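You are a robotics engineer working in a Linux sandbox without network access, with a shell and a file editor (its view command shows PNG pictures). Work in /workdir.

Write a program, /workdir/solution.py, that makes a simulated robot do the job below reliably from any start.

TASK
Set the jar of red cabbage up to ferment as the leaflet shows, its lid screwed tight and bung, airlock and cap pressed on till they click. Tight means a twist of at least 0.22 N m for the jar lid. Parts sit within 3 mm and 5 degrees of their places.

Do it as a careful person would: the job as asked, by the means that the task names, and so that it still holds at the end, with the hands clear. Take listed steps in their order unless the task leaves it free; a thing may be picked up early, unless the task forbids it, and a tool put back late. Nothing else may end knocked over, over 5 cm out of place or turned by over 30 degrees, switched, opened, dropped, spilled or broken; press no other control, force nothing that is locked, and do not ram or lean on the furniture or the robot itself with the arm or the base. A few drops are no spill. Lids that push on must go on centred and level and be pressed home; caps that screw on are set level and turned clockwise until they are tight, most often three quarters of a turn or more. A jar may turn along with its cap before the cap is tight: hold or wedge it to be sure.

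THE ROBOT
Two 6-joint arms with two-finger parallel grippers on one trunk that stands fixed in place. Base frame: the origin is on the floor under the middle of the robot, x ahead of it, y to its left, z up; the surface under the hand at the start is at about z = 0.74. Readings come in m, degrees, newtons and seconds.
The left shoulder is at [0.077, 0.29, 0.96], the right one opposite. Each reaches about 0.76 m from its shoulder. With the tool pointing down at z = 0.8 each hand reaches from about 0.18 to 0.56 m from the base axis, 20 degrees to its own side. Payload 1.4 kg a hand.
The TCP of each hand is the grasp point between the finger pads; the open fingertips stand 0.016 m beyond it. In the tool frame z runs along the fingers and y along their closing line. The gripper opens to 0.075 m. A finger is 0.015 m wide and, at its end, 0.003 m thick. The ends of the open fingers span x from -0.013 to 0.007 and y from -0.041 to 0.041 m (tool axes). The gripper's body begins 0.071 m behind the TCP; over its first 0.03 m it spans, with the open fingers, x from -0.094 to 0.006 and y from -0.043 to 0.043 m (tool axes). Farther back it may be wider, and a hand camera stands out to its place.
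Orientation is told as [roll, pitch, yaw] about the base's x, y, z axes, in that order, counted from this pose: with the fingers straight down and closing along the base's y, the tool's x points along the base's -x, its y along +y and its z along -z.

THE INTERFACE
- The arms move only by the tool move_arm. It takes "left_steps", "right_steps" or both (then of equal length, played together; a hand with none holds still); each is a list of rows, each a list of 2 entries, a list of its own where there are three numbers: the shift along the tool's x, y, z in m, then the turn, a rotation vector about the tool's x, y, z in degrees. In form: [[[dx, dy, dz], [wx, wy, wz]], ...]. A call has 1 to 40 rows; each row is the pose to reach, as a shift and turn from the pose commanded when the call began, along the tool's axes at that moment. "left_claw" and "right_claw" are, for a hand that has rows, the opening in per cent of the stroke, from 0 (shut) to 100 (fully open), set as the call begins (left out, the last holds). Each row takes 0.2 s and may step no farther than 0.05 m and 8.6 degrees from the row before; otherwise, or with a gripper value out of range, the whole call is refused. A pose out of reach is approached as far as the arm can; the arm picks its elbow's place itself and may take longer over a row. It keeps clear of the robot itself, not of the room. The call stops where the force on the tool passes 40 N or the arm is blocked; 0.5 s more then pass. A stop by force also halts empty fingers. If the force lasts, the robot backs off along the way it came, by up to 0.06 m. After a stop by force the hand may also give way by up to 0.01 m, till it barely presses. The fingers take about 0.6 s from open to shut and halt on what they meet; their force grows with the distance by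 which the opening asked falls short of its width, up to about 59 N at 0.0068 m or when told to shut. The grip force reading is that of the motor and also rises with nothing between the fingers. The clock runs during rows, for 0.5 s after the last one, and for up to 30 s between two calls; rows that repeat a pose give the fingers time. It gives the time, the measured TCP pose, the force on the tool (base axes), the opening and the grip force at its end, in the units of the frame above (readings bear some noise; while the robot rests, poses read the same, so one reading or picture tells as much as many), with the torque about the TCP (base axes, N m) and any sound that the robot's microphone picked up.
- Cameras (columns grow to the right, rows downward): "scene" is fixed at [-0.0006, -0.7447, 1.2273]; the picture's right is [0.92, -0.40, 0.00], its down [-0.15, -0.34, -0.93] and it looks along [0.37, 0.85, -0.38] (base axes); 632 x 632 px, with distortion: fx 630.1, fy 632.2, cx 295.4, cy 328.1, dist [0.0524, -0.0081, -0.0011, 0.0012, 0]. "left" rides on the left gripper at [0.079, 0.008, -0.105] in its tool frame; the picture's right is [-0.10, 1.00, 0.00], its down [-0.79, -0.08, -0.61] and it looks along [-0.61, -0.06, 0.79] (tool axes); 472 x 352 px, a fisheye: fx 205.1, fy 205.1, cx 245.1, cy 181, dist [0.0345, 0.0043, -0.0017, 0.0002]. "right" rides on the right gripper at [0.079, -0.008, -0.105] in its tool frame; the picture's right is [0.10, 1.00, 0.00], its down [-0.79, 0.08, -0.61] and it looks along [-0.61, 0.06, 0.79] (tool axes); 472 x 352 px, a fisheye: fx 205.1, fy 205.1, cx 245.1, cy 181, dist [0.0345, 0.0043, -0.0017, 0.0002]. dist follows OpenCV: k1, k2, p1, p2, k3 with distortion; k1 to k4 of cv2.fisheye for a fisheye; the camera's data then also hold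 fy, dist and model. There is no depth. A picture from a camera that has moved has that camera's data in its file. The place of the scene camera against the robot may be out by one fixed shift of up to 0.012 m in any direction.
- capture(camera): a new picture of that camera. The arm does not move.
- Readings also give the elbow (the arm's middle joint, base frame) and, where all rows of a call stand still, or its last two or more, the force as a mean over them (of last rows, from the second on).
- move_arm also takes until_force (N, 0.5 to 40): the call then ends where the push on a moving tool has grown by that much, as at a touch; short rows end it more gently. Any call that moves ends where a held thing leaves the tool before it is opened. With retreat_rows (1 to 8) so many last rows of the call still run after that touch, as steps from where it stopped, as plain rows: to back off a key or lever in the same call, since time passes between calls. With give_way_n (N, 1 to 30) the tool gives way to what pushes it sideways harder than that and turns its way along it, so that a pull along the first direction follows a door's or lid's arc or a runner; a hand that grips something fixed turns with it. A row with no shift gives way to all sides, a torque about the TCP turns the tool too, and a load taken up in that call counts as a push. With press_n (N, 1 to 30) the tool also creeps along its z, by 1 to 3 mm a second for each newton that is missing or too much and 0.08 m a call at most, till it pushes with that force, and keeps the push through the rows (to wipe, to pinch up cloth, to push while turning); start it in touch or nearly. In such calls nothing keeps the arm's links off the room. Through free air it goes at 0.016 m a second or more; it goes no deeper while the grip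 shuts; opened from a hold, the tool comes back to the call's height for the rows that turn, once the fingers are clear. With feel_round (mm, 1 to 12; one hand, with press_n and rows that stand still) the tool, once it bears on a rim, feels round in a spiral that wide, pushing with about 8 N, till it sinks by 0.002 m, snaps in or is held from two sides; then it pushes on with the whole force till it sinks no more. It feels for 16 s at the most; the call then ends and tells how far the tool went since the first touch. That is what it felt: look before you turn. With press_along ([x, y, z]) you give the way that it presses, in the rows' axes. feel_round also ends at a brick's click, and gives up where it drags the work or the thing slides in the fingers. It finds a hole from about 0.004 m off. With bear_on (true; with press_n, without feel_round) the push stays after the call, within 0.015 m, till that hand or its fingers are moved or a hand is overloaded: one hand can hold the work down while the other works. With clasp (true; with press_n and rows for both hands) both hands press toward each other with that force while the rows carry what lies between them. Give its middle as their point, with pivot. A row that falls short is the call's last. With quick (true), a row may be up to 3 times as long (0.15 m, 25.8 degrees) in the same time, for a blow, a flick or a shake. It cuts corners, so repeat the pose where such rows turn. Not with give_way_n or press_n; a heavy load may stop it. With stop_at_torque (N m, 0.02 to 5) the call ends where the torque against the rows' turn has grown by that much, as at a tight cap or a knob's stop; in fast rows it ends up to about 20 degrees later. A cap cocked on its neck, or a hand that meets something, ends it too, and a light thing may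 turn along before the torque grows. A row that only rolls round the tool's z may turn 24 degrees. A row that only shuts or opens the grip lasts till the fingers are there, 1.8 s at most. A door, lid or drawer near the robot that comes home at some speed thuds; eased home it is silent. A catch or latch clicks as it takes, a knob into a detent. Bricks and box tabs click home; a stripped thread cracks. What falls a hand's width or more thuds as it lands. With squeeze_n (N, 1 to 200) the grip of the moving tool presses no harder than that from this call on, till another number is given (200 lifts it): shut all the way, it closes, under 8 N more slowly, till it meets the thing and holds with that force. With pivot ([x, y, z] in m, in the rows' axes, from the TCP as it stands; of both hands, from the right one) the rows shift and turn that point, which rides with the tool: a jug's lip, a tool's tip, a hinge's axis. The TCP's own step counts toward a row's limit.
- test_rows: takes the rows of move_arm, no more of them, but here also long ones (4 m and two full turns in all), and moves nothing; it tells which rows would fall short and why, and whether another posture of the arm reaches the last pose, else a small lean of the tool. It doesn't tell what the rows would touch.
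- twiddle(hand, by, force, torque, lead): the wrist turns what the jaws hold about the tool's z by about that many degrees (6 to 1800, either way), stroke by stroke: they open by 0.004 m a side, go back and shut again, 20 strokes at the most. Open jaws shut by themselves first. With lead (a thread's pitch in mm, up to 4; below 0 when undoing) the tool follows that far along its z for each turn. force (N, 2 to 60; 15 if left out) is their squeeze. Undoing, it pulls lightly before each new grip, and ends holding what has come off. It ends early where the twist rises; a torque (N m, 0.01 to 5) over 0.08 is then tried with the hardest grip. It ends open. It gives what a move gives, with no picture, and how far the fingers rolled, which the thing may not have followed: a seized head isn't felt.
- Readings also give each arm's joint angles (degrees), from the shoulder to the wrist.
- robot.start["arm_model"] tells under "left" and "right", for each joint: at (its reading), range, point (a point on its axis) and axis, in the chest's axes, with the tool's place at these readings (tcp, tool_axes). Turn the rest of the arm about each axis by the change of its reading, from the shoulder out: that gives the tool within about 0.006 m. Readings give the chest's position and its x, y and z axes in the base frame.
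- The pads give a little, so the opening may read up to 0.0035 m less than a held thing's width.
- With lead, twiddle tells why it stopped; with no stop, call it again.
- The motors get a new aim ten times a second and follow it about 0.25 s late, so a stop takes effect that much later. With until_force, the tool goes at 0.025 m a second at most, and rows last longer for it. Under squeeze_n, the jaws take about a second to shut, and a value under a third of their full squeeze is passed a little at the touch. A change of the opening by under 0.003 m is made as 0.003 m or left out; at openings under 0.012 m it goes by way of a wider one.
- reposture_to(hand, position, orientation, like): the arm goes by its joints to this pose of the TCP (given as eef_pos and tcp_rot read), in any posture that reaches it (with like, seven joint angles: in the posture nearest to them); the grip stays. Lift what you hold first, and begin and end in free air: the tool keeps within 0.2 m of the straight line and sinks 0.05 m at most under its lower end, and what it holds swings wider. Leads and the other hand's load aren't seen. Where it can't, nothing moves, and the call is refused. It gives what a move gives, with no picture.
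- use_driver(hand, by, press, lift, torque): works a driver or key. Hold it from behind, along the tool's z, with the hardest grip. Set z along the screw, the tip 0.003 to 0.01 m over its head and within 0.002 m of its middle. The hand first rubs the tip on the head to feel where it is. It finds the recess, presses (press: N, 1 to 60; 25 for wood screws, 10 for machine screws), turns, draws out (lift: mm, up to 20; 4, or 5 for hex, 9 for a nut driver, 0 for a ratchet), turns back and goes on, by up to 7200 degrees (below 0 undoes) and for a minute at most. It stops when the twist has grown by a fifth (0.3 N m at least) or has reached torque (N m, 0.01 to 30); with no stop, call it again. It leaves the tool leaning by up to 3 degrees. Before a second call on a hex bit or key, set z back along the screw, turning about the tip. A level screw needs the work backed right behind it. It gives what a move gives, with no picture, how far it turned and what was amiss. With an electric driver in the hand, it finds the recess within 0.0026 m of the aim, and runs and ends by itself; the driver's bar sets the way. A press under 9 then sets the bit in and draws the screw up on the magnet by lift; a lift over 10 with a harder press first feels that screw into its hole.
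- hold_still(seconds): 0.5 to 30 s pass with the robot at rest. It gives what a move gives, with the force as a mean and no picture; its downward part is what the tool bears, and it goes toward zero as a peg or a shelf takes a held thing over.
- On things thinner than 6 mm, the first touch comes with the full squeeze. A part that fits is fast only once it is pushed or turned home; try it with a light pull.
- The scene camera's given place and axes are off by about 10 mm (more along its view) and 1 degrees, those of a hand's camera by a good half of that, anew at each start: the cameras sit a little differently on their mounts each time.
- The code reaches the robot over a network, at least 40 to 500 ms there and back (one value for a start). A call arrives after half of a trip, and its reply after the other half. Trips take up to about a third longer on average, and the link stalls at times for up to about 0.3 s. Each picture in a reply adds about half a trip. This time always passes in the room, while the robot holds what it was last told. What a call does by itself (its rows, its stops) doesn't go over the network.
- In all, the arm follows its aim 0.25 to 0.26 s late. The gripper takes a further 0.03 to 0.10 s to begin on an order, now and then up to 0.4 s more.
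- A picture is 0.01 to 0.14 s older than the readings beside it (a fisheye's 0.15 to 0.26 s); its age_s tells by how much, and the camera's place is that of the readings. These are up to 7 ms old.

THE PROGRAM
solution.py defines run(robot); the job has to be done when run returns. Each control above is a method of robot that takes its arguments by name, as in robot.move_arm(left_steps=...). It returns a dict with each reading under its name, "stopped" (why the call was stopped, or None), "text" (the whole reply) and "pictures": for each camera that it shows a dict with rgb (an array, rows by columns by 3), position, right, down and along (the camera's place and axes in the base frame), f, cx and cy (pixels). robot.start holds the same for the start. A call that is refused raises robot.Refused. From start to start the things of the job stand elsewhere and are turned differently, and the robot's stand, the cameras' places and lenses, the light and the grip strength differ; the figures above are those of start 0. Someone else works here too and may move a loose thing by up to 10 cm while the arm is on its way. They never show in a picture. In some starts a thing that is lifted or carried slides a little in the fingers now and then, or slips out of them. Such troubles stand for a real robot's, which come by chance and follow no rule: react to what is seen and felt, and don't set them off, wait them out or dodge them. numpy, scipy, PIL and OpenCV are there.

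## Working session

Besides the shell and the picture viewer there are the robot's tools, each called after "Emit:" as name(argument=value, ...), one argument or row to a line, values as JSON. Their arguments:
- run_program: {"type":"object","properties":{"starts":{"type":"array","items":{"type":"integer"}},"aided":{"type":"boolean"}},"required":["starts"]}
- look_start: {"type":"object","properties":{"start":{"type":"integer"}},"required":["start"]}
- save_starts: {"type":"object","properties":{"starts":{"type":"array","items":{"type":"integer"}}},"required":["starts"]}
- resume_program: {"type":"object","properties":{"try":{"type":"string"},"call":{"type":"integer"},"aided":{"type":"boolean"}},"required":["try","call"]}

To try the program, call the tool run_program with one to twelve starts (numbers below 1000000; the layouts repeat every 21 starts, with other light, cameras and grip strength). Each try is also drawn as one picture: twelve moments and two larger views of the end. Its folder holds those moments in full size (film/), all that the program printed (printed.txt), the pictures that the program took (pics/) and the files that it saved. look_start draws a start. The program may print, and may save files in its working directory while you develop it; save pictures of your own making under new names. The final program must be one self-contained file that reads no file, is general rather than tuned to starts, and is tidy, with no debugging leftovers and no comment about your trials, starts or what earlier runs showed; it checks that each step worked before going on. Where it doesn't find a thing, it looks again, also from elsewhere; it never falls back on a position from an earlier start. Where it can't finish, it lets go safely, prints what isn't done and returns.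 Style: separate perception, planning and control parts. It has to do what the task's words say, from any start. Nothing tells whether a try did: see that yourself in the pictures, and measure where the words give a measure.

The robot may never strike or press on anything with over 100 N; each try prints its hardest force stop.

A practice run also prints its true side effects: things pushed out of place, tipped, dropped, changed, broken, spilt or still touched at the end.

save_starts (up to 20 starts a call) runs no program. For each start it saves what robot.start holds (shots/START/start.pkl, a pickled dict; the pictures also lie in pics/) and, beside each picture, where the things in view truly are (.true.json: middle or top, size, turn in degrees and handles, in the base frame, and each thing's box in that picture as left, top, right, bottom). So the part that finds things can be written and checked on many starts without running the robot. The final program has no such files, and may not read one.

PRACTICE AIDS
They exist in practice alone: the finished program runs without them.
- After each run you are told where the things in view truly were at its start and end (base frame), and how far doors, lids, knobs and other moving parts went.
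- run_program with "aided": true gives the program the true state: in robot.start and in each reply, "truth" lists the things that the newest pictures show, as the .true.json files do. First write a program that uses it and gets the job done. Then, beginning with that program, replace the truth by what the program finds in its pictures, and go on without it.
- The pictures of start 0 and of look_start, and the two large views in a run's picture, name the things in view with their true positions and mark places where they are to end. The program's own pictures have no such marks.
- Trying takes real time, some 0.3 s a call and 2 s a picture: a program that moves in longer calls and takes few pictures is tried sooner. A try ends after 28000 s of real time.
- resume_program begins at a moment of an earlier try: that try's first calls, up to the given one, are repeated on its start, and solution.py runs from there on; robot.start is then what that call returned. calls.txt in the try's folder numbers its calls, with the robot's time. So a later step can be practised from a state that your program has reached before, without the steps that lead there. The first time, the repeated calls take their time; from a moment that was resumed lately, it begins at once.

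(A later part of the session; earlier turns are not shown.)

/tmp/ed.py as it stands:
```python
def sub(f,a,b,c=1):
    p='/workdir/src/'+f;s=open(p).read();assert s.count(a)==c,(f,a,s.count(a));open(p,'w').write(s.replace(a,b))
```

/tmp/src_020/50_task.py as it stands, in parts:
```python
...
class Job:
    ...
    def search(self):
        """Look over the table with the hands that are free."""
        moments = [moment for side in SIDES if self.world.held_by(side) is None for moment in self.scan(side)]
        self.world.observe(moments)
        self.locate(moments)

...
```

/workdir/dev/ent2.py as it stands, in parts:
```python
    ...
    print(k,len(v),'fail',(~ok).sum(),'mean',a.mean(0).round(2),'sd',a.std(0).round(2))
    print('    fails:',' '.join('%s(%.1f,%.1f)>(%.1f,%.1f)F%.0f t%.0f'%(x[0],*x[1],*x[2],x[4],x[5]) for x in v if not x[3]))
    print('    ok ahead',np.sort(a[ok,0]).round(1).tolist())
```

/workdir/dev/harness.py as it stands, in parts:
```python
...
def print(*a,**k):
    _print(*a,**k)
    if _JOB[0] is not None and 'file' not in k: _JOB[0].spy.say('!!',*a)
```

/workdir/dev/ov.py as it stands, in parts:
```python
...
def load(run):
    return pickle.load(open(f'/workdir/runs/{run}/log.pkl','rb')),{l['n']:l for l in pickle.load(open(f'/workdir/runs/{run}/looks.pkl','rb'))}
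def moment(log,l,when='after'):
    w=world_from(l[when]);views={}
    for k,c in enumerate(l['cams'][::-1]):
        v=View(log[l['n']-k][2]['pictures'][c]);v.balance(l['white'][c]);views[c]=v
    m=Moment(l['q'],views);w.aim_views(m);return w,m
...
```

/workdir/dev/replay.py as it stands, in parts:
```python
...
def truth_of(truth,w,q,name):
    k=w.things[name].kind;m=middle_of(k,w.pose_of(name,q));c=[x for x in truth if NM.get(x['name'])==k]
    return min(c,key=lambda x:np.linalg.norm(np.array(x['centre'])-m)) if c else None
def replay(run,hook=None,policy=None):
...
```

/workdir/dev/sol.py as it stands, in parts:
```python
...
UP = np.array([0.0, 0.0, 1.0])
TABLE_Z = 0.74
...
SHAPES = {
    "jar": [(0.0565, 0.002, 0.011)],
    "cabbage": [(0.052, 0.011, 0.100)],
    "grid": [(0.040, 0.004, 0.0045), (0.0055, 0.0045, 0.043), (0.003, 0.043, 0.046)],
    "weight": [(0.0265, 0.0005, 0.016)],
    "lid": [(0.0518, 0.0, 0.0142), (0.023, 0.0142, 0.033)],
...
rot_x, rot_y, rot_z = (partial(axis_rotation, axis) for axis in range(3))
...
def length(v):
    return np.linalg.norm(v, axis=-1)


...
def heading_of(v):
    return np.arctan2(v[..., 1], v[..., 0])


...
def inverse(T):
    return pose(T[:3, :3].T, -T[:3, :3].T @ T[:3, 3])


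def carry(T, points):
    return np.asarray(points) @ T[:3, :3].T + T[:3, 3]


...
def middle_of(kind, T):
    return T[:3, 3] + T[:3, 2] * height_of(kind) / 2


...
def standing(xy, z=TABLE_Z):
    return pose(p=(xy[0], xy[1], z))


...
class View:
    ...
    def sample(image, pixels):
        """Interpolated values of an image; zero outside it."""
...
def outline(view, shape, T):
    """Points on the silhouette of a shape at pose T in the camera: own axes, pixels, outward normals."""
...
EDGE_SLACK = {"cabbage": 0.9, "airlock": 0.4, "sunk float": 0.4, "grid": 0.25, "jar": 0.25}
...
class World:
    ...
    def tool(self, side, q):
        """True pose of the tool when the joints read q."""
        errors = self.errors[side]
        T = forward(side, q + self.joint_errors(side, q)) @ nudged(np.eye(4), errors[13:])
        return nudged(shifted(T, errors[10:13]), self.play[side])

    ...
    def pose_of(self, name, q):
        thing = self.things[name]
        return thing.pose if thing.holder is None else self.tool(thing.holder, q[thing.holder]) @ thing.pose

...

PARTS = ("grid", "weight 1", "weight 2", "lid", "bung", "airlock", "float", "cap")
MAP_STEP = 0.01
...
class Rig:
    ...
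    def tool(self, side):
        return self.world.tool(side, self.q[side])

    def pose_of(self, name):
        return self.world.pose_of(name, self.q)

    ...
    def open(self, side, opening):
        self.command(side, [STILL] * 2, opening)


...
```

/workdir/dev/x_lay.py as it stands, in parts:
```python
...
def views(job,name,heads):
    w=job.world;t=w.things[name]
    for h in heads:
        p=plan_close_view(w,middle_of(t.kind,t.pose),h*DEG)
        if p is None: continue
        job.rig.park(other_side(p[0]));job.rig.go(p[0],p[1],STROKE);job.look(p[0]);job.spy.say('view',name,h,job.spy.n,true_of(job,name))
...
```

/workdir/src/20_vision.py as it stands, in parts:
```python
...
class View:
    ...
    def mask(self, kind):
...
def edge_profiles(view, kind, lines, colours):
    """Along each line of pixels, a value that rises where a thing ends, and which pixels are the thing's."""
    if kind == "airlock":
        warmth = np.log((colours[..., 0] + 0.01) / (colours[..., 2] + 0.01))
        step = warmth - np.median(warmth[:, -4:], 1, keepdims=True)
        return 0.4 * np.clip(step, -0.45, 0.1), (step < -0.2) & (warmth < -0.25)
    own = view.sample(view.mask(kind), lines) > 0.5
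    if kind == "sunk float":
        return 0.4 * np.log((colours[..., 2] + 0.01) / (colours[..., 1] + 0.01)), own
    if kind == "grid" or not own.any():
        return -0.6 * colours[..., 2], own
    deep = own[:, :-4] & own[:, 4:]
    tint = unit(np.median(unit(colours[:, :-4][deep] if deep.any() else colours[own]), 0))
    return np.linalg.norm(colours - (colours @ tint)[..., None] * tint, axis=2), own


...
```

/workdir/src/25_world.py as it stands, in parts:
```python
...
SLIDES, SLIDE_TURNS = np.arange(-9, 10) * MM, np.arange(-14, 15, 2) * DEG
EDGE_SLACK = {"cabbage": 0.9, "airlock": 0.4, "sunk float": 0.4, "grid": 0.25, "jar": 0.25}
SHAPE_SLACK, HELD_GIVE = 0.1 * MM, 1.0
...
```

View /workdir/pics/m.png

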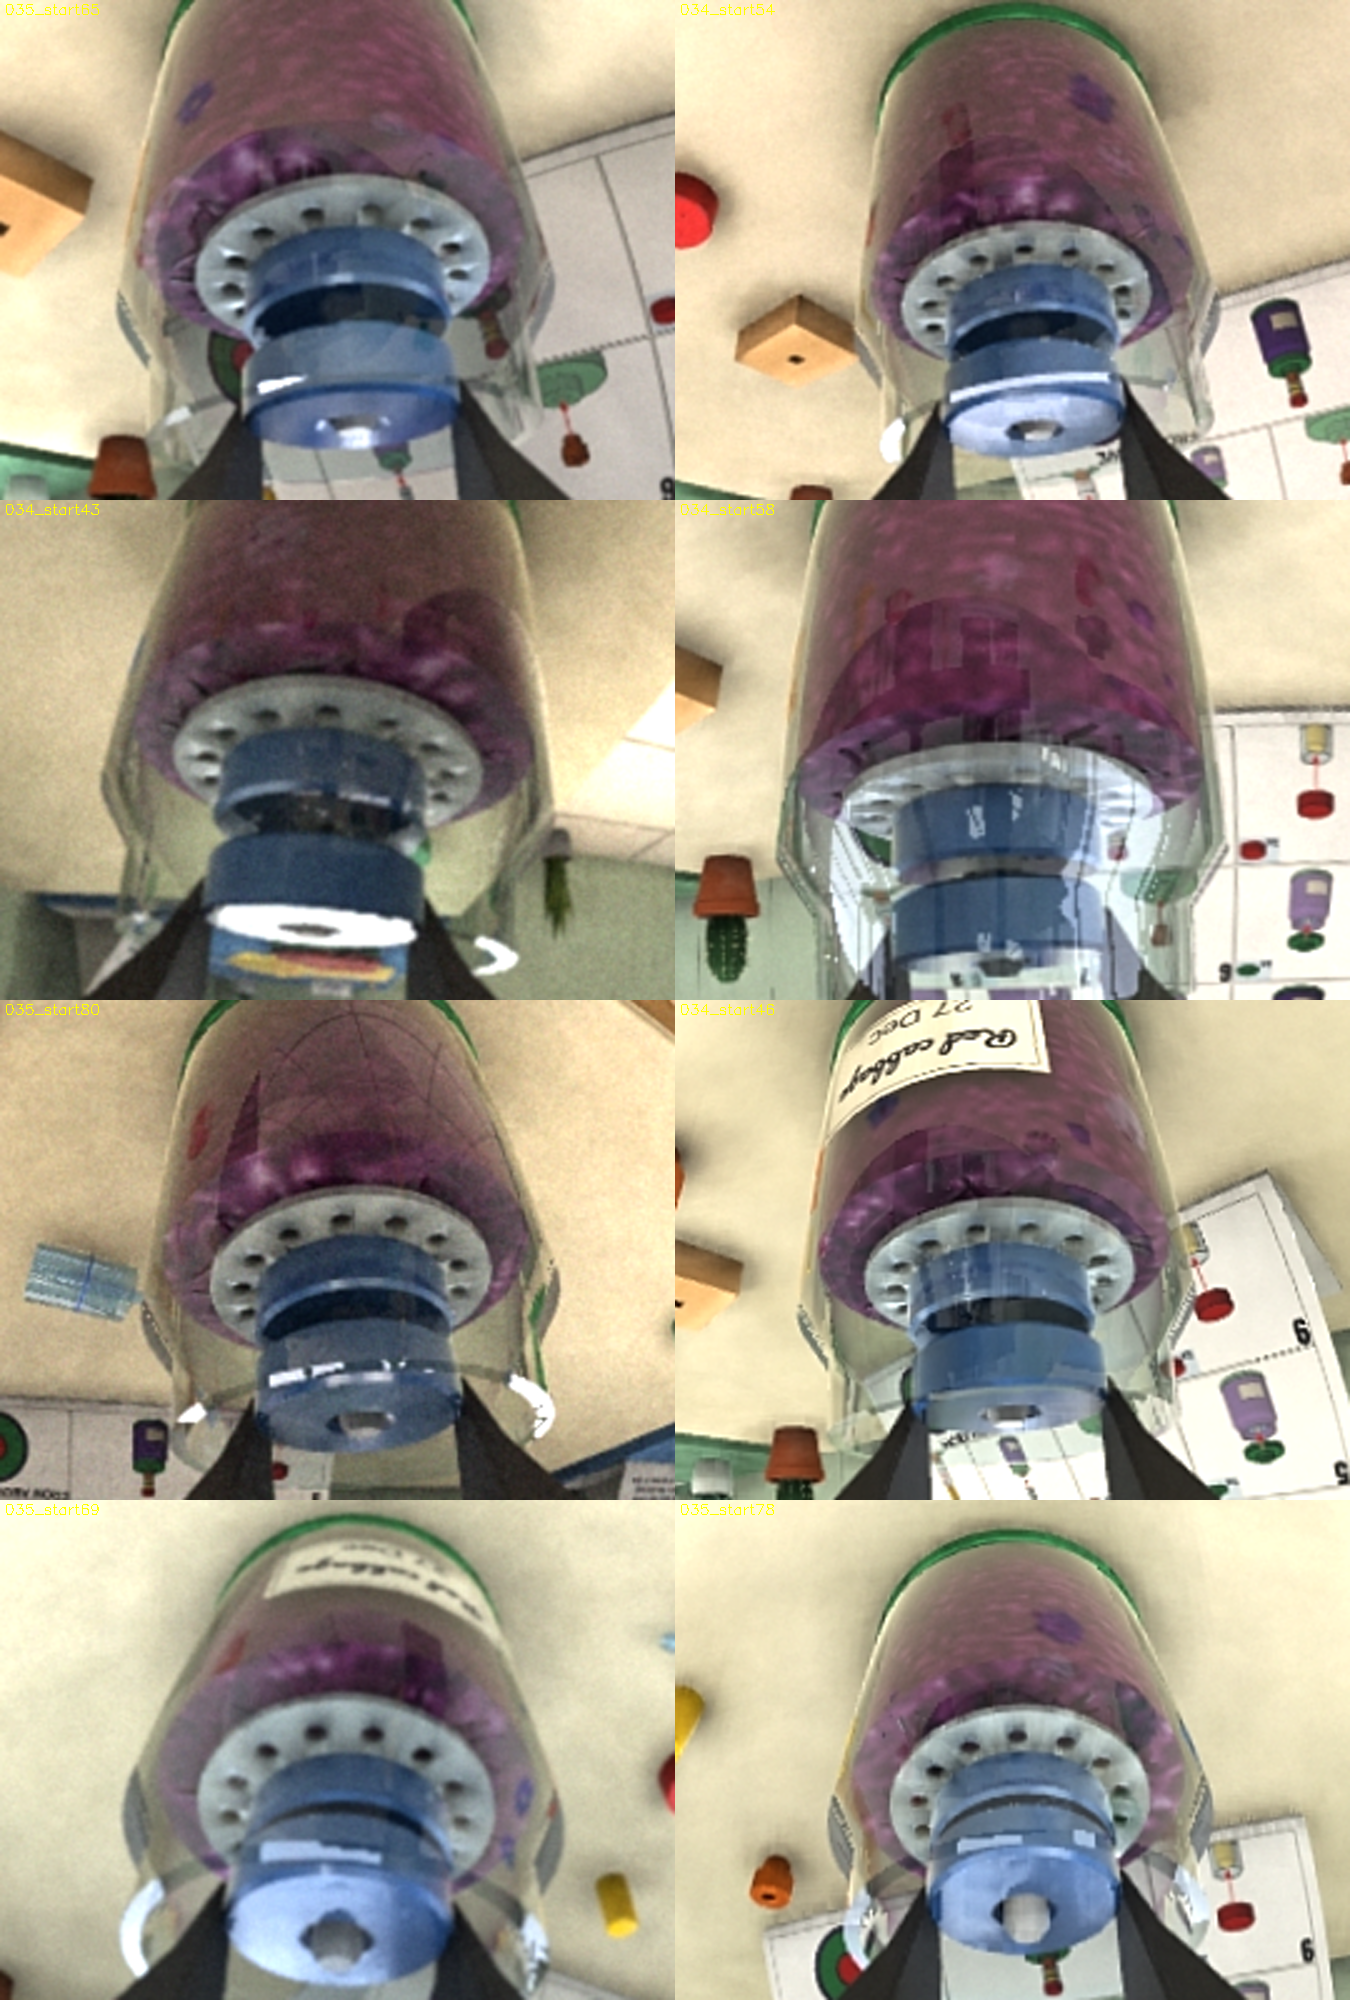

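```bash
cd /workdir && cat dev/replay.py dev/relook.py | head -90; cat > /tmp/t.py <<'E'
import sys,glob,re;sys.path.insert(0,'/workdir/dev')
from ov import *
import matplotlib;matplotlib.use('Agg')
E
python3 /tmp/t.py
```

```text
"""Replay the estimator over a run's pictures; report errors of held/checked things against their base."""
import sys,pickle,os
os.environ['OMP_NUM_THREADS']='1';os.environ['OPENBLAS_NUM_THREADS']='1'
sys.path.insert(0,'/workdir/dev')
from ov import *
import sol
cv2.setNumThreads(1)
NM={'pickle weight':'weight','jar lid':'lid','rubber bung':'bung','airlock float':'float','airlock cap':'cap','pickling jar':'jar','pressing grid':'grid','airlock':'airlock','airlock stand':'stand'}
def build(log,d):
    views={}
    for k,c in enumerate(d['cams'][::-1]):
        v=View(log[d['n']-k][2]['pictures'][c] if d['n'] else log[0][2]['pictures'][c]);v.balance(d['white'].get(c,np.array([200.,190,165])));views[c]=v
    m=Moment(d['q'],{c:views[c] for c in d['cams']});m.n=d['n'];return m
def truth_of(truth,w,q,name):
    k=w.things[name].kind;m=middle_of(k,w.pose_of(name,q));c=[x for x in truth if NM.get(x['name'])==k]
    return min(c,key=lambda x:np.linalg.norm(np.array(x['centre'])-m)) if c else None
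def replay(run,hook=None,policy=None):
    log=pickle.load(open(f'/workdir/runs/{run}/log.pkl','rb'));ev=pickle.load(open(f'/workdir/runs/{run}/events.pkl','rb'))
    st=pickle.load(open(f'/workdir/runs/{run}/state_survey.pkl','rb'));w=world_from(st['world'])
    n0=int([l for l in open(f'/workdir/runs/{run}/trace.txt') if l.startswith('== checkpoint survey')][0].split()[-1])
    out=[];last=None;skip=False
    for name,n,a in ev:
        if n<=n0: continue
        if name=='observe':
            if not a or (last==n and len(a)==1): continue
            last=n;ms=[build(log,d) for d in a]
            for c,v in ms[0].views.items():
                nm=w.held_by(c)
                if nm and len(ms)==1:
                    h=GRIPS[w.things[nm].kind].height;T0=w.things[nm].pose;w.follow_slide(nm,v,h);T1=w.things[nm].pose
                    if T1 is not T0 and SLID[0]: print('   slid',run,n,nm,(carry(T1,UP*h)-carry(T0,UP*h))*1000,round(twist_between(T0,T1)[4]/DEG))
            w.observe(ms)
            if len(ms)==1:
                truth=sum((log[n-k][2].get('truth',[]) for k in range(len(ms[0].views))),[])
                if hook: hook(w,ms[0],truth,out)
        elif name=='put' and len(a[0])>3: continue
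        elif name=='loosen' and w.things[a[0][0]].holder and run<'022': continue
        elif policy and policy(w,name,a[0],n): continue
        else: getattr(w,name)(*a[0],**a[1])
    return out
def errors(w,m,truth,out):
    for name,t in w.things.items():
        if not t.holder or len(m.views)<2: continue
        base=FITS[name].base;a,b=truth_of(truth,w,m.q,name),truth_of(truth,w,m.q,base)
        if a is None or b is None: continue
        T=w.pose_of(name,m.q);est=middle_of(t.kind,T)-middle_of(w.things[base].kind,w.things[base].pose);tr=np.array(a['centre'])-np.array(b['centre'])
        if length(tr[:2])>0.01: continue
        e=(est-tr)*1000;e[2]=(middle_of(t.kind,T)[2]-a['centre'][2])*1000
        f=unit(w.tool(t.holder,m.q[t.holder])[:3,0]*[-1,-1,0]);out.append((m.n,name,e[:2]@f[:2],np.cross(f,e)[2],e[2],angle_between(T[:3,2],UP)/DEG,a['tilt']))
def summary(res):
    from collections import defaultdict
    by=defaultdict(list)
    for run,out in res.items():
        per=defaultdict(list)
        for o in out: per[o[1]].append(o[2:])
        for k,v in per.items(): by[k.split()[0]].append(np.r_[np.mean(v[-3:],0)[:3],np.mean([abs(x[3]-x[4]) for x in v[-3:]])])
    tot=[]
    for k,v in by.items():
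        v=np.array(v);r=np.hypot(v[:,0],v[:,1]);tot+=list(r)
        print('%-8s n%2d fwd %+.2f±%.2f side %+.2f±%.2f z %+.2f±%.2f tilt %.1f max %.1f | rms %.2f max %.2f'%(k,len(v),v[:,0].mean(),v[:,0].std(),v[:,1].mean(),v[:,1].std(),v[:,2].mean(),v[:,2].std(),v[:,3].mean(),v[:,3].max(),np.sqrt((r**2).mean()),r.max()))
    print('all rms %.3f'%np.sqrt(np.mean(np.square(tot))))
def one(run): return replay(run,errors,POLICY[0])
POLICY=[None];SLID=['-s' in sys.argv]
def bench(runs,policy=None,show=False):
    from multiprocessing import Pool
    POLICY[0]=policy
    with Pool(min(len(runs),os.cpu_count())) as p: res=dict(zip(runs,p.map(one,runs,1)))
    if show:
        for r,out in res.items():
            for o in out: print(r,o[0],o[1],np.round(o[2:],1))
    summary(res);return res
if __name__=='__main__': bench([a for a in sys.argv[1:] if a[0]!='-'],show='-v' in sys.argv)
import sys
sys.path.insert(0,'/workdir/dev')
from ov import *
from t_survey import NM
def true_of(log,n,w,q,name):
    k=w.things[name].kind;m=middle_of(k,w.pose_of(name,q));c=[x for x in log[n][2].get('truth',[]) if NM.get(x['name'])==k]
    return min(c,key=lambda x:np.linalg.norm(np.array(x['centre'])-m)) if c else None
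if __name__=='__main__':
    run,name,sc,crop=sys.argv[1],sys.argv[2],int(sys.argv[3]),list(map(int,sys.argv[4].split(',')));log,looks=load(run);ims=[]
    for n in map(int,sys.argv[5:]):
        w,m=moment(log,looks[n],'before');w.observe([m]);T=w.pose_of(name,m.q);t=true_of(log,n,w,m.q,name);j=true_of(log,n,w,m.q,'jar')
        print(n,{k[0][0]+k[2]:tuple(map(int,v)) for k,v in m.counts.items() if k[1]==name},'est',(middle_of(w.things[name].kind,T)-w.things['jar'].pose[:3,3])*1000,'tilt %.1f'%(angle_between(T[:3,2],UP)/DEG),'true',t and j and ((np.array(t['centre'])-np.r_[j['centre'][:2],.74])*1000,t['tilt']))
        for c,v in m.views.items():
            im=canvas(v,sc);Tc=inverse(v.pose)@T
            for k in w.things[name].looks: dots(im,outline(v,SHAPES[k],Tc)[1],sc,(0,255,255))
            for k,e in m.seen.get((c,name),[]): dots(im,e.pixels,sc,(0,0,255));print('   ',c,k,'misfit med %.2f mad %.2f'%(np.median(edge_misfit(v,e,Tc)),np.median(np.abs(edge_misfit(v,e,Tc)))))
            p=v.project(middle_of(w.things[name].kind,T)).astype(int);x0,y0=np.clip(p[0]-crop[0]//2,0,472-crop[0]),np.clip(p[1]-crop[1]//2,0,352-crop[1])
            im=im[y0*sc:(y0+crop[1])*sc,x0*sc:(x0+crop[0])*sc].copy();cv2.putText(im,f'{n} {c}',(4,14),0,0.5,(0,255,255),1);ims.append(im)Traceback (most recent call last):
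  File "/tmp/t.py", line 3, in <module>
    import matplotlib;matplotlib.use('Agg')
    ^^^^^^^^^^^^^^^^^
ModuleNotFoundError: No module named 'matplotlib'
```

```bash
cd /workdir && cat > dev/b_cab.py <<'E'
"""replay up to the second weight; errors of the held part against the jar at the last look"""
import sys;sys.path.insert(0,'/workdir/dev')
from replay import *
import replay as rp,glob
class Done(Exception): pass
def hook(w,m,truth,out):
    for name,t in w.things.items():
        if t.holder and name in('lid','bung'): raise Done
        if not t.holder or len(m.views)<2: continue
        a,b=truth_of(truth,w,m.q,name),truth_of(truth,w,m.q,'jar')
        if a is None or b is None: continue
        T=w.pose_of(name,m.q);est=middle_of(t.kind,T)-carry(w.things['jar'].pose,UP*.075);tr=np.array(a['centre'])-np.array(b['centre'])
        if length(tr[:2])>0.01 or T[2,3]>TABLE_Z+.139: continue
        R=rot_z(-(heading_of(w.tool(t.holder,m.q[t.holder])[:3,1])-np.pi/2));OUT.append((name,*(R@(tr-est))[:2]*1000))
OUT=[]
def pol(w,name,a,n):
    return False
def one(run):
    OUT.clear()
    try: rp.replay(run,hook)
    except Done: pass
    return list(OUT)
def bench(tag,runs):
    from multiprocessing import Pool
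    with Pool(2) as p: res=p.map(one,runs,1)
    for k in('grid','weight 1','weight 2'):
        v={r:np.mean([x[1:] for x in o if x[0]==k][-2:],0) for r,o in zip(runs,res) if any(x[0]==k for x in o)};a=np.array(list(v.values()))
        print(tag,k,len(a),'mean',a.mean(0),'sd',a.std(0),' '.join('%s(%.1f,%.1f)'%(r[-2:],*x) for r,x in v.items() if length(x-a.mean(0))>1.3),flush=True)
RUNS=[d.split('/')[-1] for d in sorted(glob.glob('/workdir/runs/03[45]_*')) if d[-2:] not in('48','62','83','69','43')]
if __name__=='__main__':
    import time;t=time.time();bench('now',RUNS);print(time.time()-t)
E
python3 dev/b_cab.py
```

```text
now grid 19 mean [-0.51  0.34] sd [0.45 0.51] 
now weight 1 19 mean [-0.52  0.15] sd [0.61 0.61] 44(-1.9,0.1) 46(-0.4,-1.3) 64(0.5,1.0)
now weight 2 19 mean [-0.73  0.12] sd [0.33 0.88] 54(-1.1,-1.8) 58(-1.2,-1.6) 65(-0.7,2.5)
112.37544369697571
```

```bash
cd /workdir && cat > /tmp/t.py <<'E'
import sys,glob,re;sys.path.insert(0,'/workdir/dev')
from ov import *
# mean colour profile across the cabbage's side edges, own camera, jar placed by truth against the held weight
rows=[]
for run in ['035_start65','034_start54','034_start43','034_start58','035_start80','034_start46','035_start69','035_start78']:
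    log,looks=load(run);L=open(f'/workdir/runs/{run}/trace.txt').read().split('-- enter weight 2')[-1]
    n=int(re.search(r'#(\d+) t\d+ move (.) n2 .*claw',L).group(1))-1
    w,m=moment(log,looks[n]);v=m.views[w.things['weight 2'].holder];tr=log[n][2]['truth']
    j=[np.array(x['centre']) for x in tr if x['name']=='pickling jar'][0];c=max([np.array(x['centre']) for x in tr if x['name']=='pickle weight'],key=lambda x:x[2])
    T=inverse(v.pose)@standing(middle_of('weight',w.pose_of('weight 2',m.q))+j-c)
    P,px,N=outline(v,SHAPES['cabbage'],T)
    for sg in(-1,1):
        k=(P[:,2]>.04)&(P[:,2]<.099)&(N[:,0]*sg>.7);off=np.arange(-9,8.1,1);col=v.sample(v.linear,px[k][:,None]+N[k][:,None]*off[:,None]).mean(0)
        print(run[-2:],sg,k.sum(),'g',' '.join('%3.0f'%(100*x) for x in col[:,1]),' r/g',' '.join('%3.0f'%(100*x) for x in (col[:,0]/col[:,1])[::2]))
E
python3 /tmp/t.py
```

```text
65 -1 21 g  15  15  16  18  21  23  25  27  29  31  35  41  46  50  56  60  61  61  r/g 139 138 132 126 120 108 104 109 110
65 1 21 g  14  14  15  16  17  17  18  20  22  24  26  29  32  36  42  48  52  53  r/g 152 150 144 136 122 104  97  98 100
54 -1 20 g  12  13  14  15  17  18  20  23  26  29  34  37  39  42  53  70  78  79  r/g 150 143 138 132 124 114 109 106 101
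54 1 20 g  17  18  19  20  21  22  25  29  33  37  44  51  60  68  69  69  70  70  r/g 143 139 134 124 108  99  98  99 100
43 -1 23 g   8   8   8   9  10  11  12  13  14  16  19  23  25  27  30  35  42  48  r/g 162 155 144 137 126 111 105 104 104
43 1 23 g   6   7   8   9  10  11  12  15  17  20  23  27  33  38  44  51  57  58  r/g 161 149 140 137 129 119 111 109 108
58 -1 27 g  12  13  13  14  15  17  18  20  21  23  25  28  35  46  50  51  56  67  r/g 168 159 151 143 135 124 107 102 106
58 1 27 g  13  14  15  16  18  19  22  24  27  34  45  47  50  59  76  88  91  91  r/g 177 166 152 137 114  97  97  98  99
80 -1 20 g  18  18  17  18  19  21  25  31  36  40  44  52  58  66  79  86  86  87  r/g 161 176 176 151 123 108 102 103 102
80 1 20 g  24  27  29  31  33  35  37  40  44  47  43  54  68  77  90 107 119 121  r/g 141 135 129 125 118 109 102 102 102
46 -1 22 g  14  17  19  21  25  29  33  37  41  46  52  59  56  57  73  85  86  87  r/g 139 128 121 116 112 104 108 110 101
46 1 22 g  17  18  19  20  21  23  26  29  31  33  37  42  46  55  66  66  63  62  r/g 149 143 135 126 115 101  97  97  99
69 -1 17 g  20  21  22  24  26  29  30  32  32  32  32  34  37  40  44  51  61  71  r/g 142 138 128 120 115 107  98  98  99
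69 1 17 g  26  27  28  28  29  30  31  32  34  36  37  39  43  48  55  63  69  73  r/g 125 124 121 115 111 104  98  98 100
78 -1 16 g  21  22  24  26  28  31  34  37  42  44  45  52  63  77  76  72  73  75  r/g 145 141 133 125 113 103 102 103 102
78 1 16 g  20  20  21  23  26  28  32  36  40  45  47  50  54  58  65  73  77  78  r/g 139 139 136 131 122 105  98  97  99
```

```bash
cd /workdir && cat > /tmp/t.py <<'E'
import sys;sys.path.insert(0,'/workdir/dev')
from b_cab import *
old=sol.edge_profiles
def mk(th):
    def ep(view,kind,lines,colours):
        if kind!='cabbage': return old(view,kind,lines,colours)
        red,blue=(np.log((colours[...,c]+0.01)/(colours[...,1]+0.01)) for c in(0,2))
        return -0.3*np.tanh((red-th)/0.1),(red>th)&(blue>-0.05)
    return ep
for th,sl in((0.15,0.9),(0.15,0.5),(0.22,0.5)):
    sol.edge_profiles=mk(th);sol.EDGE_SLACK['cabbage']=sl;bench('%s %s'%(th,sl),RUNS)
E
python3 /tmp/t.py
```

```text
0.15 0.9 grid 19 mean [-0.35  0.18] sd [0.4  0.46] 
0.15 0.9 weight 1 19 mean [-0.35  0.02] sd [0.58 0.43] 64(0.6,0.9)
0.15 0.9 weight 2 19 mean [-0.37  0.04] sd [0.37 0.65] 54(-0.5,-2.0)
0.15 0.5 grid 19 mean [-0.25  0.04] sd [0.39 0.47] 
0.15 0.5 weight 1 19 mean [-0.29 -0.03] sd [0.56 0.37] 
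0.15 0.5 weight 2 19 mean [-0.27 -0.08] sd [0.4  0.61] 54(-0.3,-2.0)
0.22 0.5 grid 19 mean [-0.16  0.03] sd [0.38 0.47] 
0.22 0.5 weight 1 19 mean [-0.23  0.  ] sd [0.58 0.43] 
0.22 0.5 weight 2 19 mean [-0.23 -0.05] sd [0.4  0.62] 54(-0.4,-1.8)
```

```bash
cd /workdir && python3 - <<'E'
import sys;sys.path.insert(0,'/tmp')
from ed import sub
sub('20_vision.py','''    own = view.sample(view.mask(kind), lines) > 0.5
''','''    if kind == "cabbage":
        red, blue = (np.log((colours[..., channel] + 0.01) / (colours[..., 1] + 0.01)) for channel in (0, 2))
        return -0.3 * np.tanh((red - 0.2) / 0.1), (red > 0.2) & (blue > -0.05)
    own = view.sample(view.mask(kind), lines) > 0.5
''')
sub('25_world.py','"cabbage": 0.9','"cabbage": 0.5')
E
awk '/-- enter float/,/===== cap/' runs/035_start76/trace.txt | cut -c1-200; grep -n "!!\|^--\|=====" runs/035_start76/trace.txt | sed -n '/airlock true/,$p' | cut -c1-150
```

```text
-- enter float
#487 t732 move r n4 d[-11.5  -0.1  14.8]  -> p[ 374.9   47.6 1030.7] F[0.2 2.3 0.6] M[-0.03, -0.02, 0.03] w21.4 g16  
#488 t734 move r n3 d[ 0.2 -0.7 -0.7]  -> p[ 375.3   48.4 1032. ] F[-0.6 -1.2 -0.3] M[0.0, -0.01, -0.06] w21.4 g16  
#489 t735 move r n3 d[-0.3 -0.3 -0.3]  -> p[ 375.9   48.9 1032.5] F[-0.5 -1.4 -0.6] M[0.01, -0.02, 0.0] w21.4 g16  
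#490 t736 move r n3 d[-0.6  0.1 -0.3]  -> p[ 375.2   49.6 1032.7] F[-0.3 -1.8 -1.1] M[0.01, -0.03, 0.0] w21.4 g16  
#491 t737 move r n3 d[-0.3  0.3  0.1]  -> p[ 375.2   49.7 1032.7] F[-0.4 -0.9 -0.4] M[-0.03, 0.0, 0.02] w21.4 g16  
#492 capture left
#493 capture right
   seen l.cab:42/99 l.jar:29/73 l.lid:117/129 l.bung:9/18 l.float:29/31 l.cap:3/19 l.airlock:63/67 r.lid:97/128 r.float:44/46 r.cap:46/46 r.airlock:2/36
   held float true[  0.  -2. 267.] tilt1 est[  0.3  -2.  267.4] tilt0.5 err[ 0.3 -0.   0.4] inhand [ 0.4 -0.1  7.3] sd [0.6 0.3 0.8]
#494 t739 move r n3 d[-0.2  0.7 -0.1]  -> p[ 374.    49.  1030.9] F[ 0.9  1.5 -0.6] M[0.0, 0.06, 0.0] w21.4 g16  
#495 t740 move r n3 d[ 0.7  0.  -0.3]  -> p[ 373.9   49.2 1031. ] F[ 0.3 -0.5 -0.9] M[0.03, 0.05, -0.01] w21.4 g16  
#496 t742 move r n3 d[ 0.7  0.1 -0.2]  -> p[ 374.5   48.9 1031.3] F[ 0.  -0.  -0.5] M[0.02, 0.02, -0.02] w21.4 g16  
#497 capture left
#498 capture right
   seen l.cab:39/99 l.jar:30/73 l.lid:112/129 l.bung:11/19 l.float:27/32 l.cap:4/19 l.airlock:62/67 r.lid:96/124 r.float:40/47 r.cap:46/46 r.airlock:1/32
   held float true[  0.  -3. 265.] tilt1 est[  0.3  -3.  265.5] tilt0.5 err[ 0.3 -0.   0.5] inhand [ 0.2 -0.1  7.5] sd [0.6 0.3 0.7]
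#499 t743 move r n3 d[ 0.1 -0.4 -1.2]  -> p[ 374.1   49.4 1033. ] F[-0.1  0.3 -0.8] M[0.01, 0.02, -0.03] w21.4 g16  
#500 capture left
#501 capture right
   seen l.cab:48/95 l.jar:31/73 l.lid:114/129 l.bung:10/19 l.float:29/31 l.cap:0/19 l.airlock:63/67 r.lid:96/127 r.float:43/60 r.cap:46/46 r.airlock:1/39
   held float true[  0.  -3. 267.] tilt1 est[  0.4  -2.7 267.2] tilt0.4 err[0.4 0.3 0.2] inhand [ 0.1 -0.2  7.7] sd [0.5 0.3 0.6]
#502 t745 move r n3 d[-0.4  0.2 -0.2]  -> p[ 374.    49.3 1033.1] F[0.4 2.5 0.5] M[-0.06, 0.0, 0.01] w21.4 g16  
#503 capture left
#504 capture right
   seen l.cab:46/99 l.jar:30/73 l.lid:113/129 l.bung:10/19 l.float:29/31 l.cap:2/19 l.airlock:63/67 r.lid:97/128 r.float:44/48 r.cap:46/46 r.airlock:3/38
   held float true[  0.  -2. 267.] tilt1 est[ -0.1  -2.6 267.2] tilt0.1 err[-0.1 -0.6  0.2] inhand [ 0.1 -0.2  7.8] sd [0.5 0.3 0.6]
#505 t747 move r n3 d[0. 0. 0.]  -> p[ 373.6   49.8 1033.2] F[-0.1 -0.2 -0.7] M[0.03, 0.0, 0.04] w21.4 g16  
#506 t748 move r n3 d[0.  0.2 0.2]  -> p[ 373.6   49.8 1033.3] F[ 0.2  0.1 -0.6] M[-0.01, 0.01, 0.01] w21.4 g16  
#507 t749 move r n3 d[-0.   0.2  0.3]  -> p[ 374.1   49.2 1033. ] F[0.3 1.3 0.7] M[-0.02, -0.04, -0.05] w21.4 g16  
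#508 capture left
#509 capture right
   seen l.cab:46/99 l.jar:32/73 l.lid:114/129 l.bung:10/19 l.float:31/32 l.cap:4/19 l.airlock:63/67 r.lid:96/125 r.float:44/53 r.cap:46/46 r.airlock:1/36
   held float true[  0.  -2. 267.] tilt1 est[ -0.   -2.3 267.3] tilt0.1 err[-0.  -0.3  0.3] inhand [ 0.1 -0.2  7.8] sd [0.5 0.3 0.6]
#510 t752 move r n8 d[-10.7   0.9  12.1]  -> p[ 376.1   45.9 1027.2] F[-1.7 -0.6  5.1] M[-0.03, 0.03, 0.02] w21.4 g16  
#511 capture left
#512 capture right
   seen l.cab:42/99 l.jar:33/73 l.lid:113/129 l.bung:12/20 l.float:15/16 l.cap:1/19 l.airlock:61/67 r.lid:83/127 r.float:37/47 r.cap:47/47 r.airlock:0/51
   held float true[  1.  -5. 263.] tilt0 est[  2.3  -5.8 262.2] tilt2.8 err[ 1.3 -0.8 -0.8] inhand [ 0.1 -0.2  7.7] sd [0.6 0.3 0.6]
#513 t754 move r n3 d[ 4.1  2.7 -3.9]  -> p[ 375.4   45.1 1028.5] F[0.6 0.6 1.6] M[-0.05, -0.05, -0.01] w21.4 g16  
#514 t755 move r n3 d[ 0.4 -4.8 -1.3]  -> p[ 374.6   50.4 1026. ] F[-0.4 -2.4 -0.9] M[0.03, 0.0, 0.01] w21.4 g16  
#515 t756 move r n3 d[ 2.7  0.5 -1.7]  -> p[ 374.6   49.5 1026.1] F[0.9 1.5 0.3] M[0.03, 0.01, 0.0] w21.4 g16  
#516 t757 move r n3 d[ 2.6  0.1 -1.7]  -> p[ 375.5   48.8 1028.2] F[ 0.2  0.8 -0.1] M[-0.03, 0.02, 0.01] w21.4 g17  
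#517 t759 move r n3 d[ 1.5 -0.1 -1.3]  -> p[ 375.9   48.7 1030.8] F[-0.5 -0.4 -1. ] M[0.05, 0.02, 0.02] w21.4 g17  
#518 capture left
#519 capture right
   seen l.cab:44/95 l.jar:31/73 l.lid:114/129 l.bung:12/20 l.float:29/31 l.cap:0/19 l.airlock:61/67 r.lid:98/124 r.float:44/51 r.cap:46/46 r.airlock:2/30
   held float true[  0.  -2. 265.] tilt4 est[  0.8  -2.9 265.2] tilt1.2 err[ 0.8 -0.9  0.2] inhand [ 0.2 -0.1  7.9] sd [0.7 0.3 0.8]
#520 t760 move r n3 d[ 0.8 -0.1 -1.2]  -> p[ 375.9   48.6 1032. ] F[0.6 1.9 0.4] M[-0.03, 0.03, 0.01] w21.4 g16  
#521 capture left
#522 capture right
   seen l.cab:45/99 l.jar:29/73 l.lid:110/129 l.bung:12/20 l.float:30/31 l.cap:4/19 l.airlock:63/67 r.lid:92/127 r.float:39/60 r.cap:45/45 r.airlock:1/37
   held float true[  2.  -4. 266.] tilt2 est[  2.2  -4.  266.3] tilt0.2 err[ 0.2 -0.   0.3] inhand [ 0.3 -0.1  7.8] sd [0.6 0.3 0.7]
#523 t762 move r n3 d[-0.8 -0.6 -1. ]  -> p[ 374.2   49.8 1032.6] F[ 0.  -1.1 -0.8] M[0.02, 0.0, -0.01] w21.4 g16  
#524 t763 move r n3 d[0.3 0.  0.2]  -> p[ 374.2   49.8 1032.6] F[-0.4 -0.6 -0.4] M[-0.01, 0.02, 0.0] w21.4 g16  
#525 t765 move r n3 d[0.3 0.  0.2]  -> p[ 374.6   49.5 1032.6] F[0.1 0.2 0. ] M[-0.02, 0.02, 0.0] w21.4 g16  
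#526 capture left
#527 capture right
   seen l.cab:53/99 l.jar:30/73 l.lid:113/129 l.bung:12/20 l.float:31/31 l.cap:4/19 l.airlock:62/67 r.lid:95/126 r.float:43/51 r.cap:46/46 r.airlock:2/29
   held float true[  0.  -2. 267.] tilt2 est[  0.6  -2.7 267.1] tilt0.3 err[ 0.6 -0.7  0.1] inhand [ 0.2 -0.1  7.8] sd [0.6 0.3 0.6]
#528 t766 move r n3 d[0.6 0.3 0.4]  -> p[ 376.    48.9 1033.1] F[-0.  -0.1 -0.2] M[0.01, -0.02, 0.02] w21.4 g15  
#529 t768 move r n3 d[-0.4  0.  -0.1]  -> p[ 375.1   49.7 1033.1] F[ 0.4  0.7 -0.1] M[0.0, 0.03, 0.01] w21.4 g16  
#530 t769 move r n3 d[0.  0.3 0.2]  -> p[ 375.8   49.3 1032.2] F[0.2 1.3 0.5] M[-0.01, 0.0, -0.01] w21.4 g16  
#531 t770 move r n3 d[ 0.1  0.2 -0.4]  -> p[ 375.6   49.5 1033.1] F[0.2 0.6 0.2] M[-0.03, 0.03, 0.0] w21.4 g16  
#532 t771 move r n3 d[-0.2  0.3  0.1]  -> p[ 375.1   49.3 1033. ] F[0.6 1.5 0.8] M[0.0, 0.01, -0.03] w21.4 g16  
#533 capture left
#534 capture right
   slid [-0.  0.  0.] 2.0000000000000018
   seen l.cab:49/96 l.jar:30/73 l.lid:114/129 l.bung:12/20 l.float:31/31 l.cap:4/19 l.airlock:64/68 r.lid:95/128 r.float:47/49 r.cap:46/46 r.airlock:1/34
   held float true[  1.  -2. 267.] tilt2 est[  1.2  -3.1 267.5] tilt1.4 err[ 0.2 -1.1  0.5] inhand [ 0.2 -0.   7.7] sd [0.8 0.4 0.9]
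#535 t773 move r n3 d[-0.  -0.2  0.3]  -> p[ 375.3   49.6 1034.1] F[-0.3 -0.7 -1. ] M[-0.04, -0.02, 0.0] w21.4 g16  
#536 capture left
#537 capture right
   seen l.cab:51/99 l.jar:30/72 l.lid:114/129 l.bung:10/20 l.float:30/32 l.cap:1/19 l.airlock:63/67 r.lid:98/128 r.float:44/47 r.cap:46/46 r.airlock:1/27
   held float true[ -1.  -1. 268.] tilt3 est[ -0.1  -1.8 268.5] tilt0.1 err[ 0.9 -0.8  0.5] inhand [ 0.2 -0.1  7.7] sd [0.6 0.3 0.7]
#538 t776 move r n8 d[-9.7  1.6 13.4]  -> p[ 376.6   47.5 1019.1] F[-0.2  0.7  0.4] M[-0.05, 0.02, -0.01] w21.4 g16  
#539 capture left
#540 capture right
   seen l.cab:43/94 l.jar:30/73 l.lid:114/128 l.bung:12/20 l.cap:6/19 l.airlock:56/68 r.lid:98/127 r.float:29/31 r.cap:47/47 r.airlock:1/34
   held float true[  0.  -3. 254.] tilt3 est[  1.5  -3.7 253.7] tilt0.1 err[ 1.5 -0.7 -0.3] inhand [ 0.2 -0.2  7.7] sd [0.7 0.3 0.8]
#541 t778 move r n5 d[-9.5  0.7  7.7]  -> p[ 375.    48.  1007.1] F[0.2 0.3 0.7] M[0.0, -0.02, 0.01] w21.4 g16  
#542 t779 move r n3 d[-0.9 -0.1  0. ]  -> p[ 374.7   48.5 1006.5] F[ 0.1 -0.5  1. ] M[-0.01, 0.0, 0.03] w21.4 g16  
#543 t780 move r n3 d[-0.4  0.1  0.1]  -> p[ 374.9   48.4 1006.4] F[-0.7 -0.6  1.5] M[-0.03, 0.06, 0.01] w21.4 g16  
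#544 t782 move r n3 d[-0.5  0.  -0.1]  -> p[ 374.7   48.6 1006.3] F[-0.4 -0.3  1.9] M[-0.04, 0.06, 0.01] w21.4 g16  
#545 t783 move r n3 d[-0.3  0.1 -0. ]  -> p[ 374.9   48.  1006.6] F[-0.1 -0.8  0.2] M[-0.01, -0.06, 0.0] w21.4 g16  
#546 t784 move r n3 d[-0.6 -0.2 -0. ]  -> p[ 374.7   48.5 1006.3] F[-0.7 -1.9  1.1] M[-0.03, 0.0, 0.02] w21.4 g16  
#547 capture left
#548 capture right
   seen l.cab:42/99 l.jar:28/73 l.lid:114/128 l.bung:12/20 l.cap:4/18 l.airlock:52/57 r.lid:99/129 r.float:27/30 r.cap:48/48 r.airlock:0/50
   held float true[  0.  -3. 241.] tilt3 est[  0.8  -3.9 241.1] tilt0.4 err[ 0.8 -0.9  0.1] inhand [ 0.2 -0.1  7.7] sd [0.7 0.3 0.9]
#549 t786 move r n3 d[-1.3 -0.6 -1. ]  -> p[ 373.9   49.2 1006.5] F[ 0.1 -2.1  0.8] M[-0.06, 0.01, 0.0] w21.4 g16  
#550 t787 move r n3 d[-0.5 -0.1 -0.1]  -> p[ 373.7   49.2 1006.7] F[ 0.4 -1.   0.5] M[-0.04, -0.02, 0.02] w21.4 g16  
#551 t788 move r n3 d[-0.5 -0.1  0. ]  -> p[ 372.6   49.4 1006.6] F[ 0.1 -1.4 -0.1] M[-0.03, -0.04, 0.03] w21.4 g16  
#552 capture left
#553 capture right
   seen l.cab:44/99 l.jar:28/73 l.lid:114/128 l.bung:12/20 l.cap:5/18 l.airlock:53/58 r.lid:99/128 r.float:27/30 r.cap:48/48 r.airlock:0/46
   held float true[ -1.  -3. 241.] tilt3 est[ -0.4  -3.2 241.1] tilt0.4 err[ 0.6 -0.2  0.1] inhand [ 0.2 -0.1  7.8] sd [0.8 0.4 0.9]
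#554 t790 move r n3 d[-0.3 -0.6  0. ]  -> p[ 372.6   49.3 1006.3] F[0.7 0.3 2.3] M[-0.08, 0.01, 0.03] w21.4 g16  
#555 t791 move r n3 d[-0.1 -0.4  0.1]  -> p[ 372.8   49.6 1006.4] F[-0.5 -2.   0.8] M[-0.04, -0.02, 0.03] w21.4 g17  
#556 capture left
#557 capture right
   seen l.cab:36/95 l.jar:29/72 l.lid:117/128 l.bung:11/19 l.cap:5/18 l.airlock:53/58 r.lid:102/129 r.float:27/30 r.cap:48/48 r.airlock:0/46
   held float true[ -2.  -2. 241.] tilt4 est[ -0.7  -2.8 241. ] tilt0.1 err[ 1.3 -0.8 -0. ] inhand [ 0.3 -0.1  7.8] sd [0.8 0.4 0.9]
#558 t793 move r n3 d[-0.1 -0.   0.1]  -> p[ 372.8   49.6 1006.4] F[-0.3 -1.6  1. ] M[-0.09, -0.04, 0.01] w21.4 g16  
#559 capture left
#560 capture right
   seen l.cab:39/90 l.jar:28/72 l.lid:114/128 l.bung:12/20 l.cap:5/18 l.airlock:52/58 r.lid:102/129 r.float:27/30 r.cap:48/48 r.airlock:0/44
   held float true[ -2.  -2. 241.] tilt4 est[ -0.7  -2.7 241. ] tilt0.1 err[ 1.3 -0.7 -0. ] inhand [ 0.2 -0.1  7.8] sd [0.9 0.4 1. ]
#561 t795 move r n3 d[-0.1 -0.2  0.1]  -> p[ 372.8   49.6 1006.4] F[ 0.  -1.3  1. ] M[-0.05, -0.01, -0.02] w21.4 g16  
#562 capture left
#563 capture right
   seen l.cab:42/98 l.jar:29/72 l.lid:116/128 l.bung:11/19 l.cap:4/17 l.airlock:53/58 r.lid:101/128 r.float:26/30 r.cap:48/48 r.airlock:0/48
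   held float true[ -2.  -2. 241.] tilt4 est[ -0.7  -2.7 241. ] tilt0.1 err[ 1.3 -0.7 -0. ] inhand [ 0.3 -0.   7.8] sd [0.9 0.4 1. ]
#564 t797 move r n2 d[0. 0. 0.] {'right_claw': 37.33} -> p[ 373.1   51.  1006.5] F[-0.6 -2.2  0.9] M[-0.01, -0.01, 0.0] w28.2 g0  
#565 t798 move r n6 d[ 26.1  -3.5 -30.5]  -> p[ 372.8   51.4 1043.8] F[-0.4 -1.4 -0.8] M[0.0, -0.02, -0.01] w28.2 g0  
#566 capture left
#567 capture right
   seen l.cab:47/99 l.jar:32/73 l.lid:114/128 l.bung:11/19 l.float:10/56 l.cap:0/19 l.airlock:69/76 r.lid:95/132 r.float:0/50 r.cap:45/45 r.airlock:3/52
   check float true[ -1.  -3. 216.] tilt0 est[ -0.1  -0.1 215.8] tilt0.0 err[ 0.9  2.9 -0.2] [('sunk float', np.int64(56), np.int64(10)), ('sunk float', np.int64(50), np.int64(0))]
-- scan
#568 t806 move r n34 d[ 32.9 565.2 -31.2]  -> p[ 224.7 -495.6 1058.1] F[-0.4  0.3 -0.6] M[-0.01, 0.0, 0.01] w28.2 g0  
#569 t809 move l n12 d[ -27.  -149.7   71.1] {'left_claw': 100.0} -> p[ 209.8  140.2 1000.3] F[-0.2 -0.4 -0.3] M[0.01, -0.01, 0.02] w74.8 g0  
#570 capture left
#571 t812 move l n9 d[ -2.5  91.9 -10. ] {'left_claw': 100.0} -> p[ 300.9  120.7 1010.4] F[-0.6  0.3 -0.4] M[0.02, -0.04, 0.01] w74.8 g0  
#572 capture left
#573 t815 move l n11 d[-36.9 129.2  -0.4] {'left_claw': 100.0} -> p[ 430.6  150.1 1019.5] F[-1.   0.1 -0.5] M[-0.04, -0.01, 0.02] w74.8 g0  
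#574 capture left
#575 t819 move l n16 d[112.1 118.1 -42. ] {'left_claw': 100.0} -> p[340.9 290.5 999.7] F[ 1.  -0.1  0.3] M[-0.03, -0.02, 0.0] w74.8 g0  
#576 capture left
#577 t822 move l n12 d[ 96.9 -34.7 -22.3] {'left_claw': 100.0} -> p[ 269.4  368.1 1000.6] F[0.7 0.5 0.7] M[0.0, -0.03, -0.03] w74.8 g0  
#578 capture left
#579 t825 move l n12 d[ 49.  121.  -70.2]  -> p[ 223.8  495.2 1060.5] F[-0.6 -0.6 -1. ] M[0.0, 0.0, 0.02] w74.8 g0  
#580 t830 move r n25 d[287.1 219.5 -15.3] {'right_claw': 100.0} -> p[ 210.4 -138.1 1000.4] F[-0.5 -0.1 -0.1] M[-0.01, -0.01, 0.0] w74.8 g0  
#581 capture right
#582 t833 move r n9 d[ -1.3 -91.4 -10. ] {'right_claw': 100.0} -> p[ 300.1 -119.9 1008.7] F[-0.9 -0.7 -0.3] M[-0.02, -0.02, -0.02] w74.8 g0  
#583 capture right
#584 t836 move r n11 d[ -35.8 -130.1   -1.7] {'right_claw': 100.0} -> p[ 430.7 -150.2 1018.5] F[ 0.1 -0.1 -0. ] M[0.0, 0.0, 0.0] w74.8 g0  
#585 capture right
#586 t840 move r n16 d[ 112.2 -117.7  -42.5] {'right_claw': 100.0} -> p[ 338.6 -289.3  998.5] F[1.  0.3 0.2] M[0.0, 0.01, -0.02] w74.8 g0  
#587 capture right
#588 t843 move r n12 d[ 96.7  33.4 -23.3] {'right_claw': 100.0} -> p[ 270.  -366.5 1000.8] F[ 0.4 -0.2  0.3] M[-0.04, -0.02, -0.02] w74.8 g0  
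#589 capture right
#590 t846 move r n12 d[  49.5 -121.9  -69.9]  -> p[ 223.4 -495.1 1061.1] F[-1.1  0.7 -1.1] M[-0.02, 0.01, 0.02] w74.8 g0  
===== float true[ -1.  -3. 216.] tilt0 est[ -0.1  -0.1 215.8] tilt0.0 err[ 0.9  2.9 -0.2]
== checkpoint float 590
===== cap
610:===== airlock true[  0.   0. 205.] tilt0 est[  0.2  -0.  205. ] tilt0.0 err[ 0.2 -0.   0. ]
612:===== float
613:-- grasp float left
618:!! Fitting the float: the float isn't where it was.
619:-- recover
623:-- scan
642:-- grasp float right
646:-- has_moved float
647:!! Fitting the float: the float isn't where it was.
648:-- recover
652:-- scan
676:-- grasp float right
689:-- bring float
700:-- enter float
819:-- scan
843:===== float true[ -1.  -3. 216.] tilt0 est[ -0.1  -0.1 215.8] tilt0.0 err[ 0.9  2.9 -0.2]
845:===== cap
846:-- grasp cap right
861:-- bring cap
872:-- enter cap
1005:-- press_home cap
1023:===== cap true[  0.   0. 240.] tilt0 est[  0.2   0.2 239.8] tilt0.0 err[ 0.2  0.2 -0.2]
```

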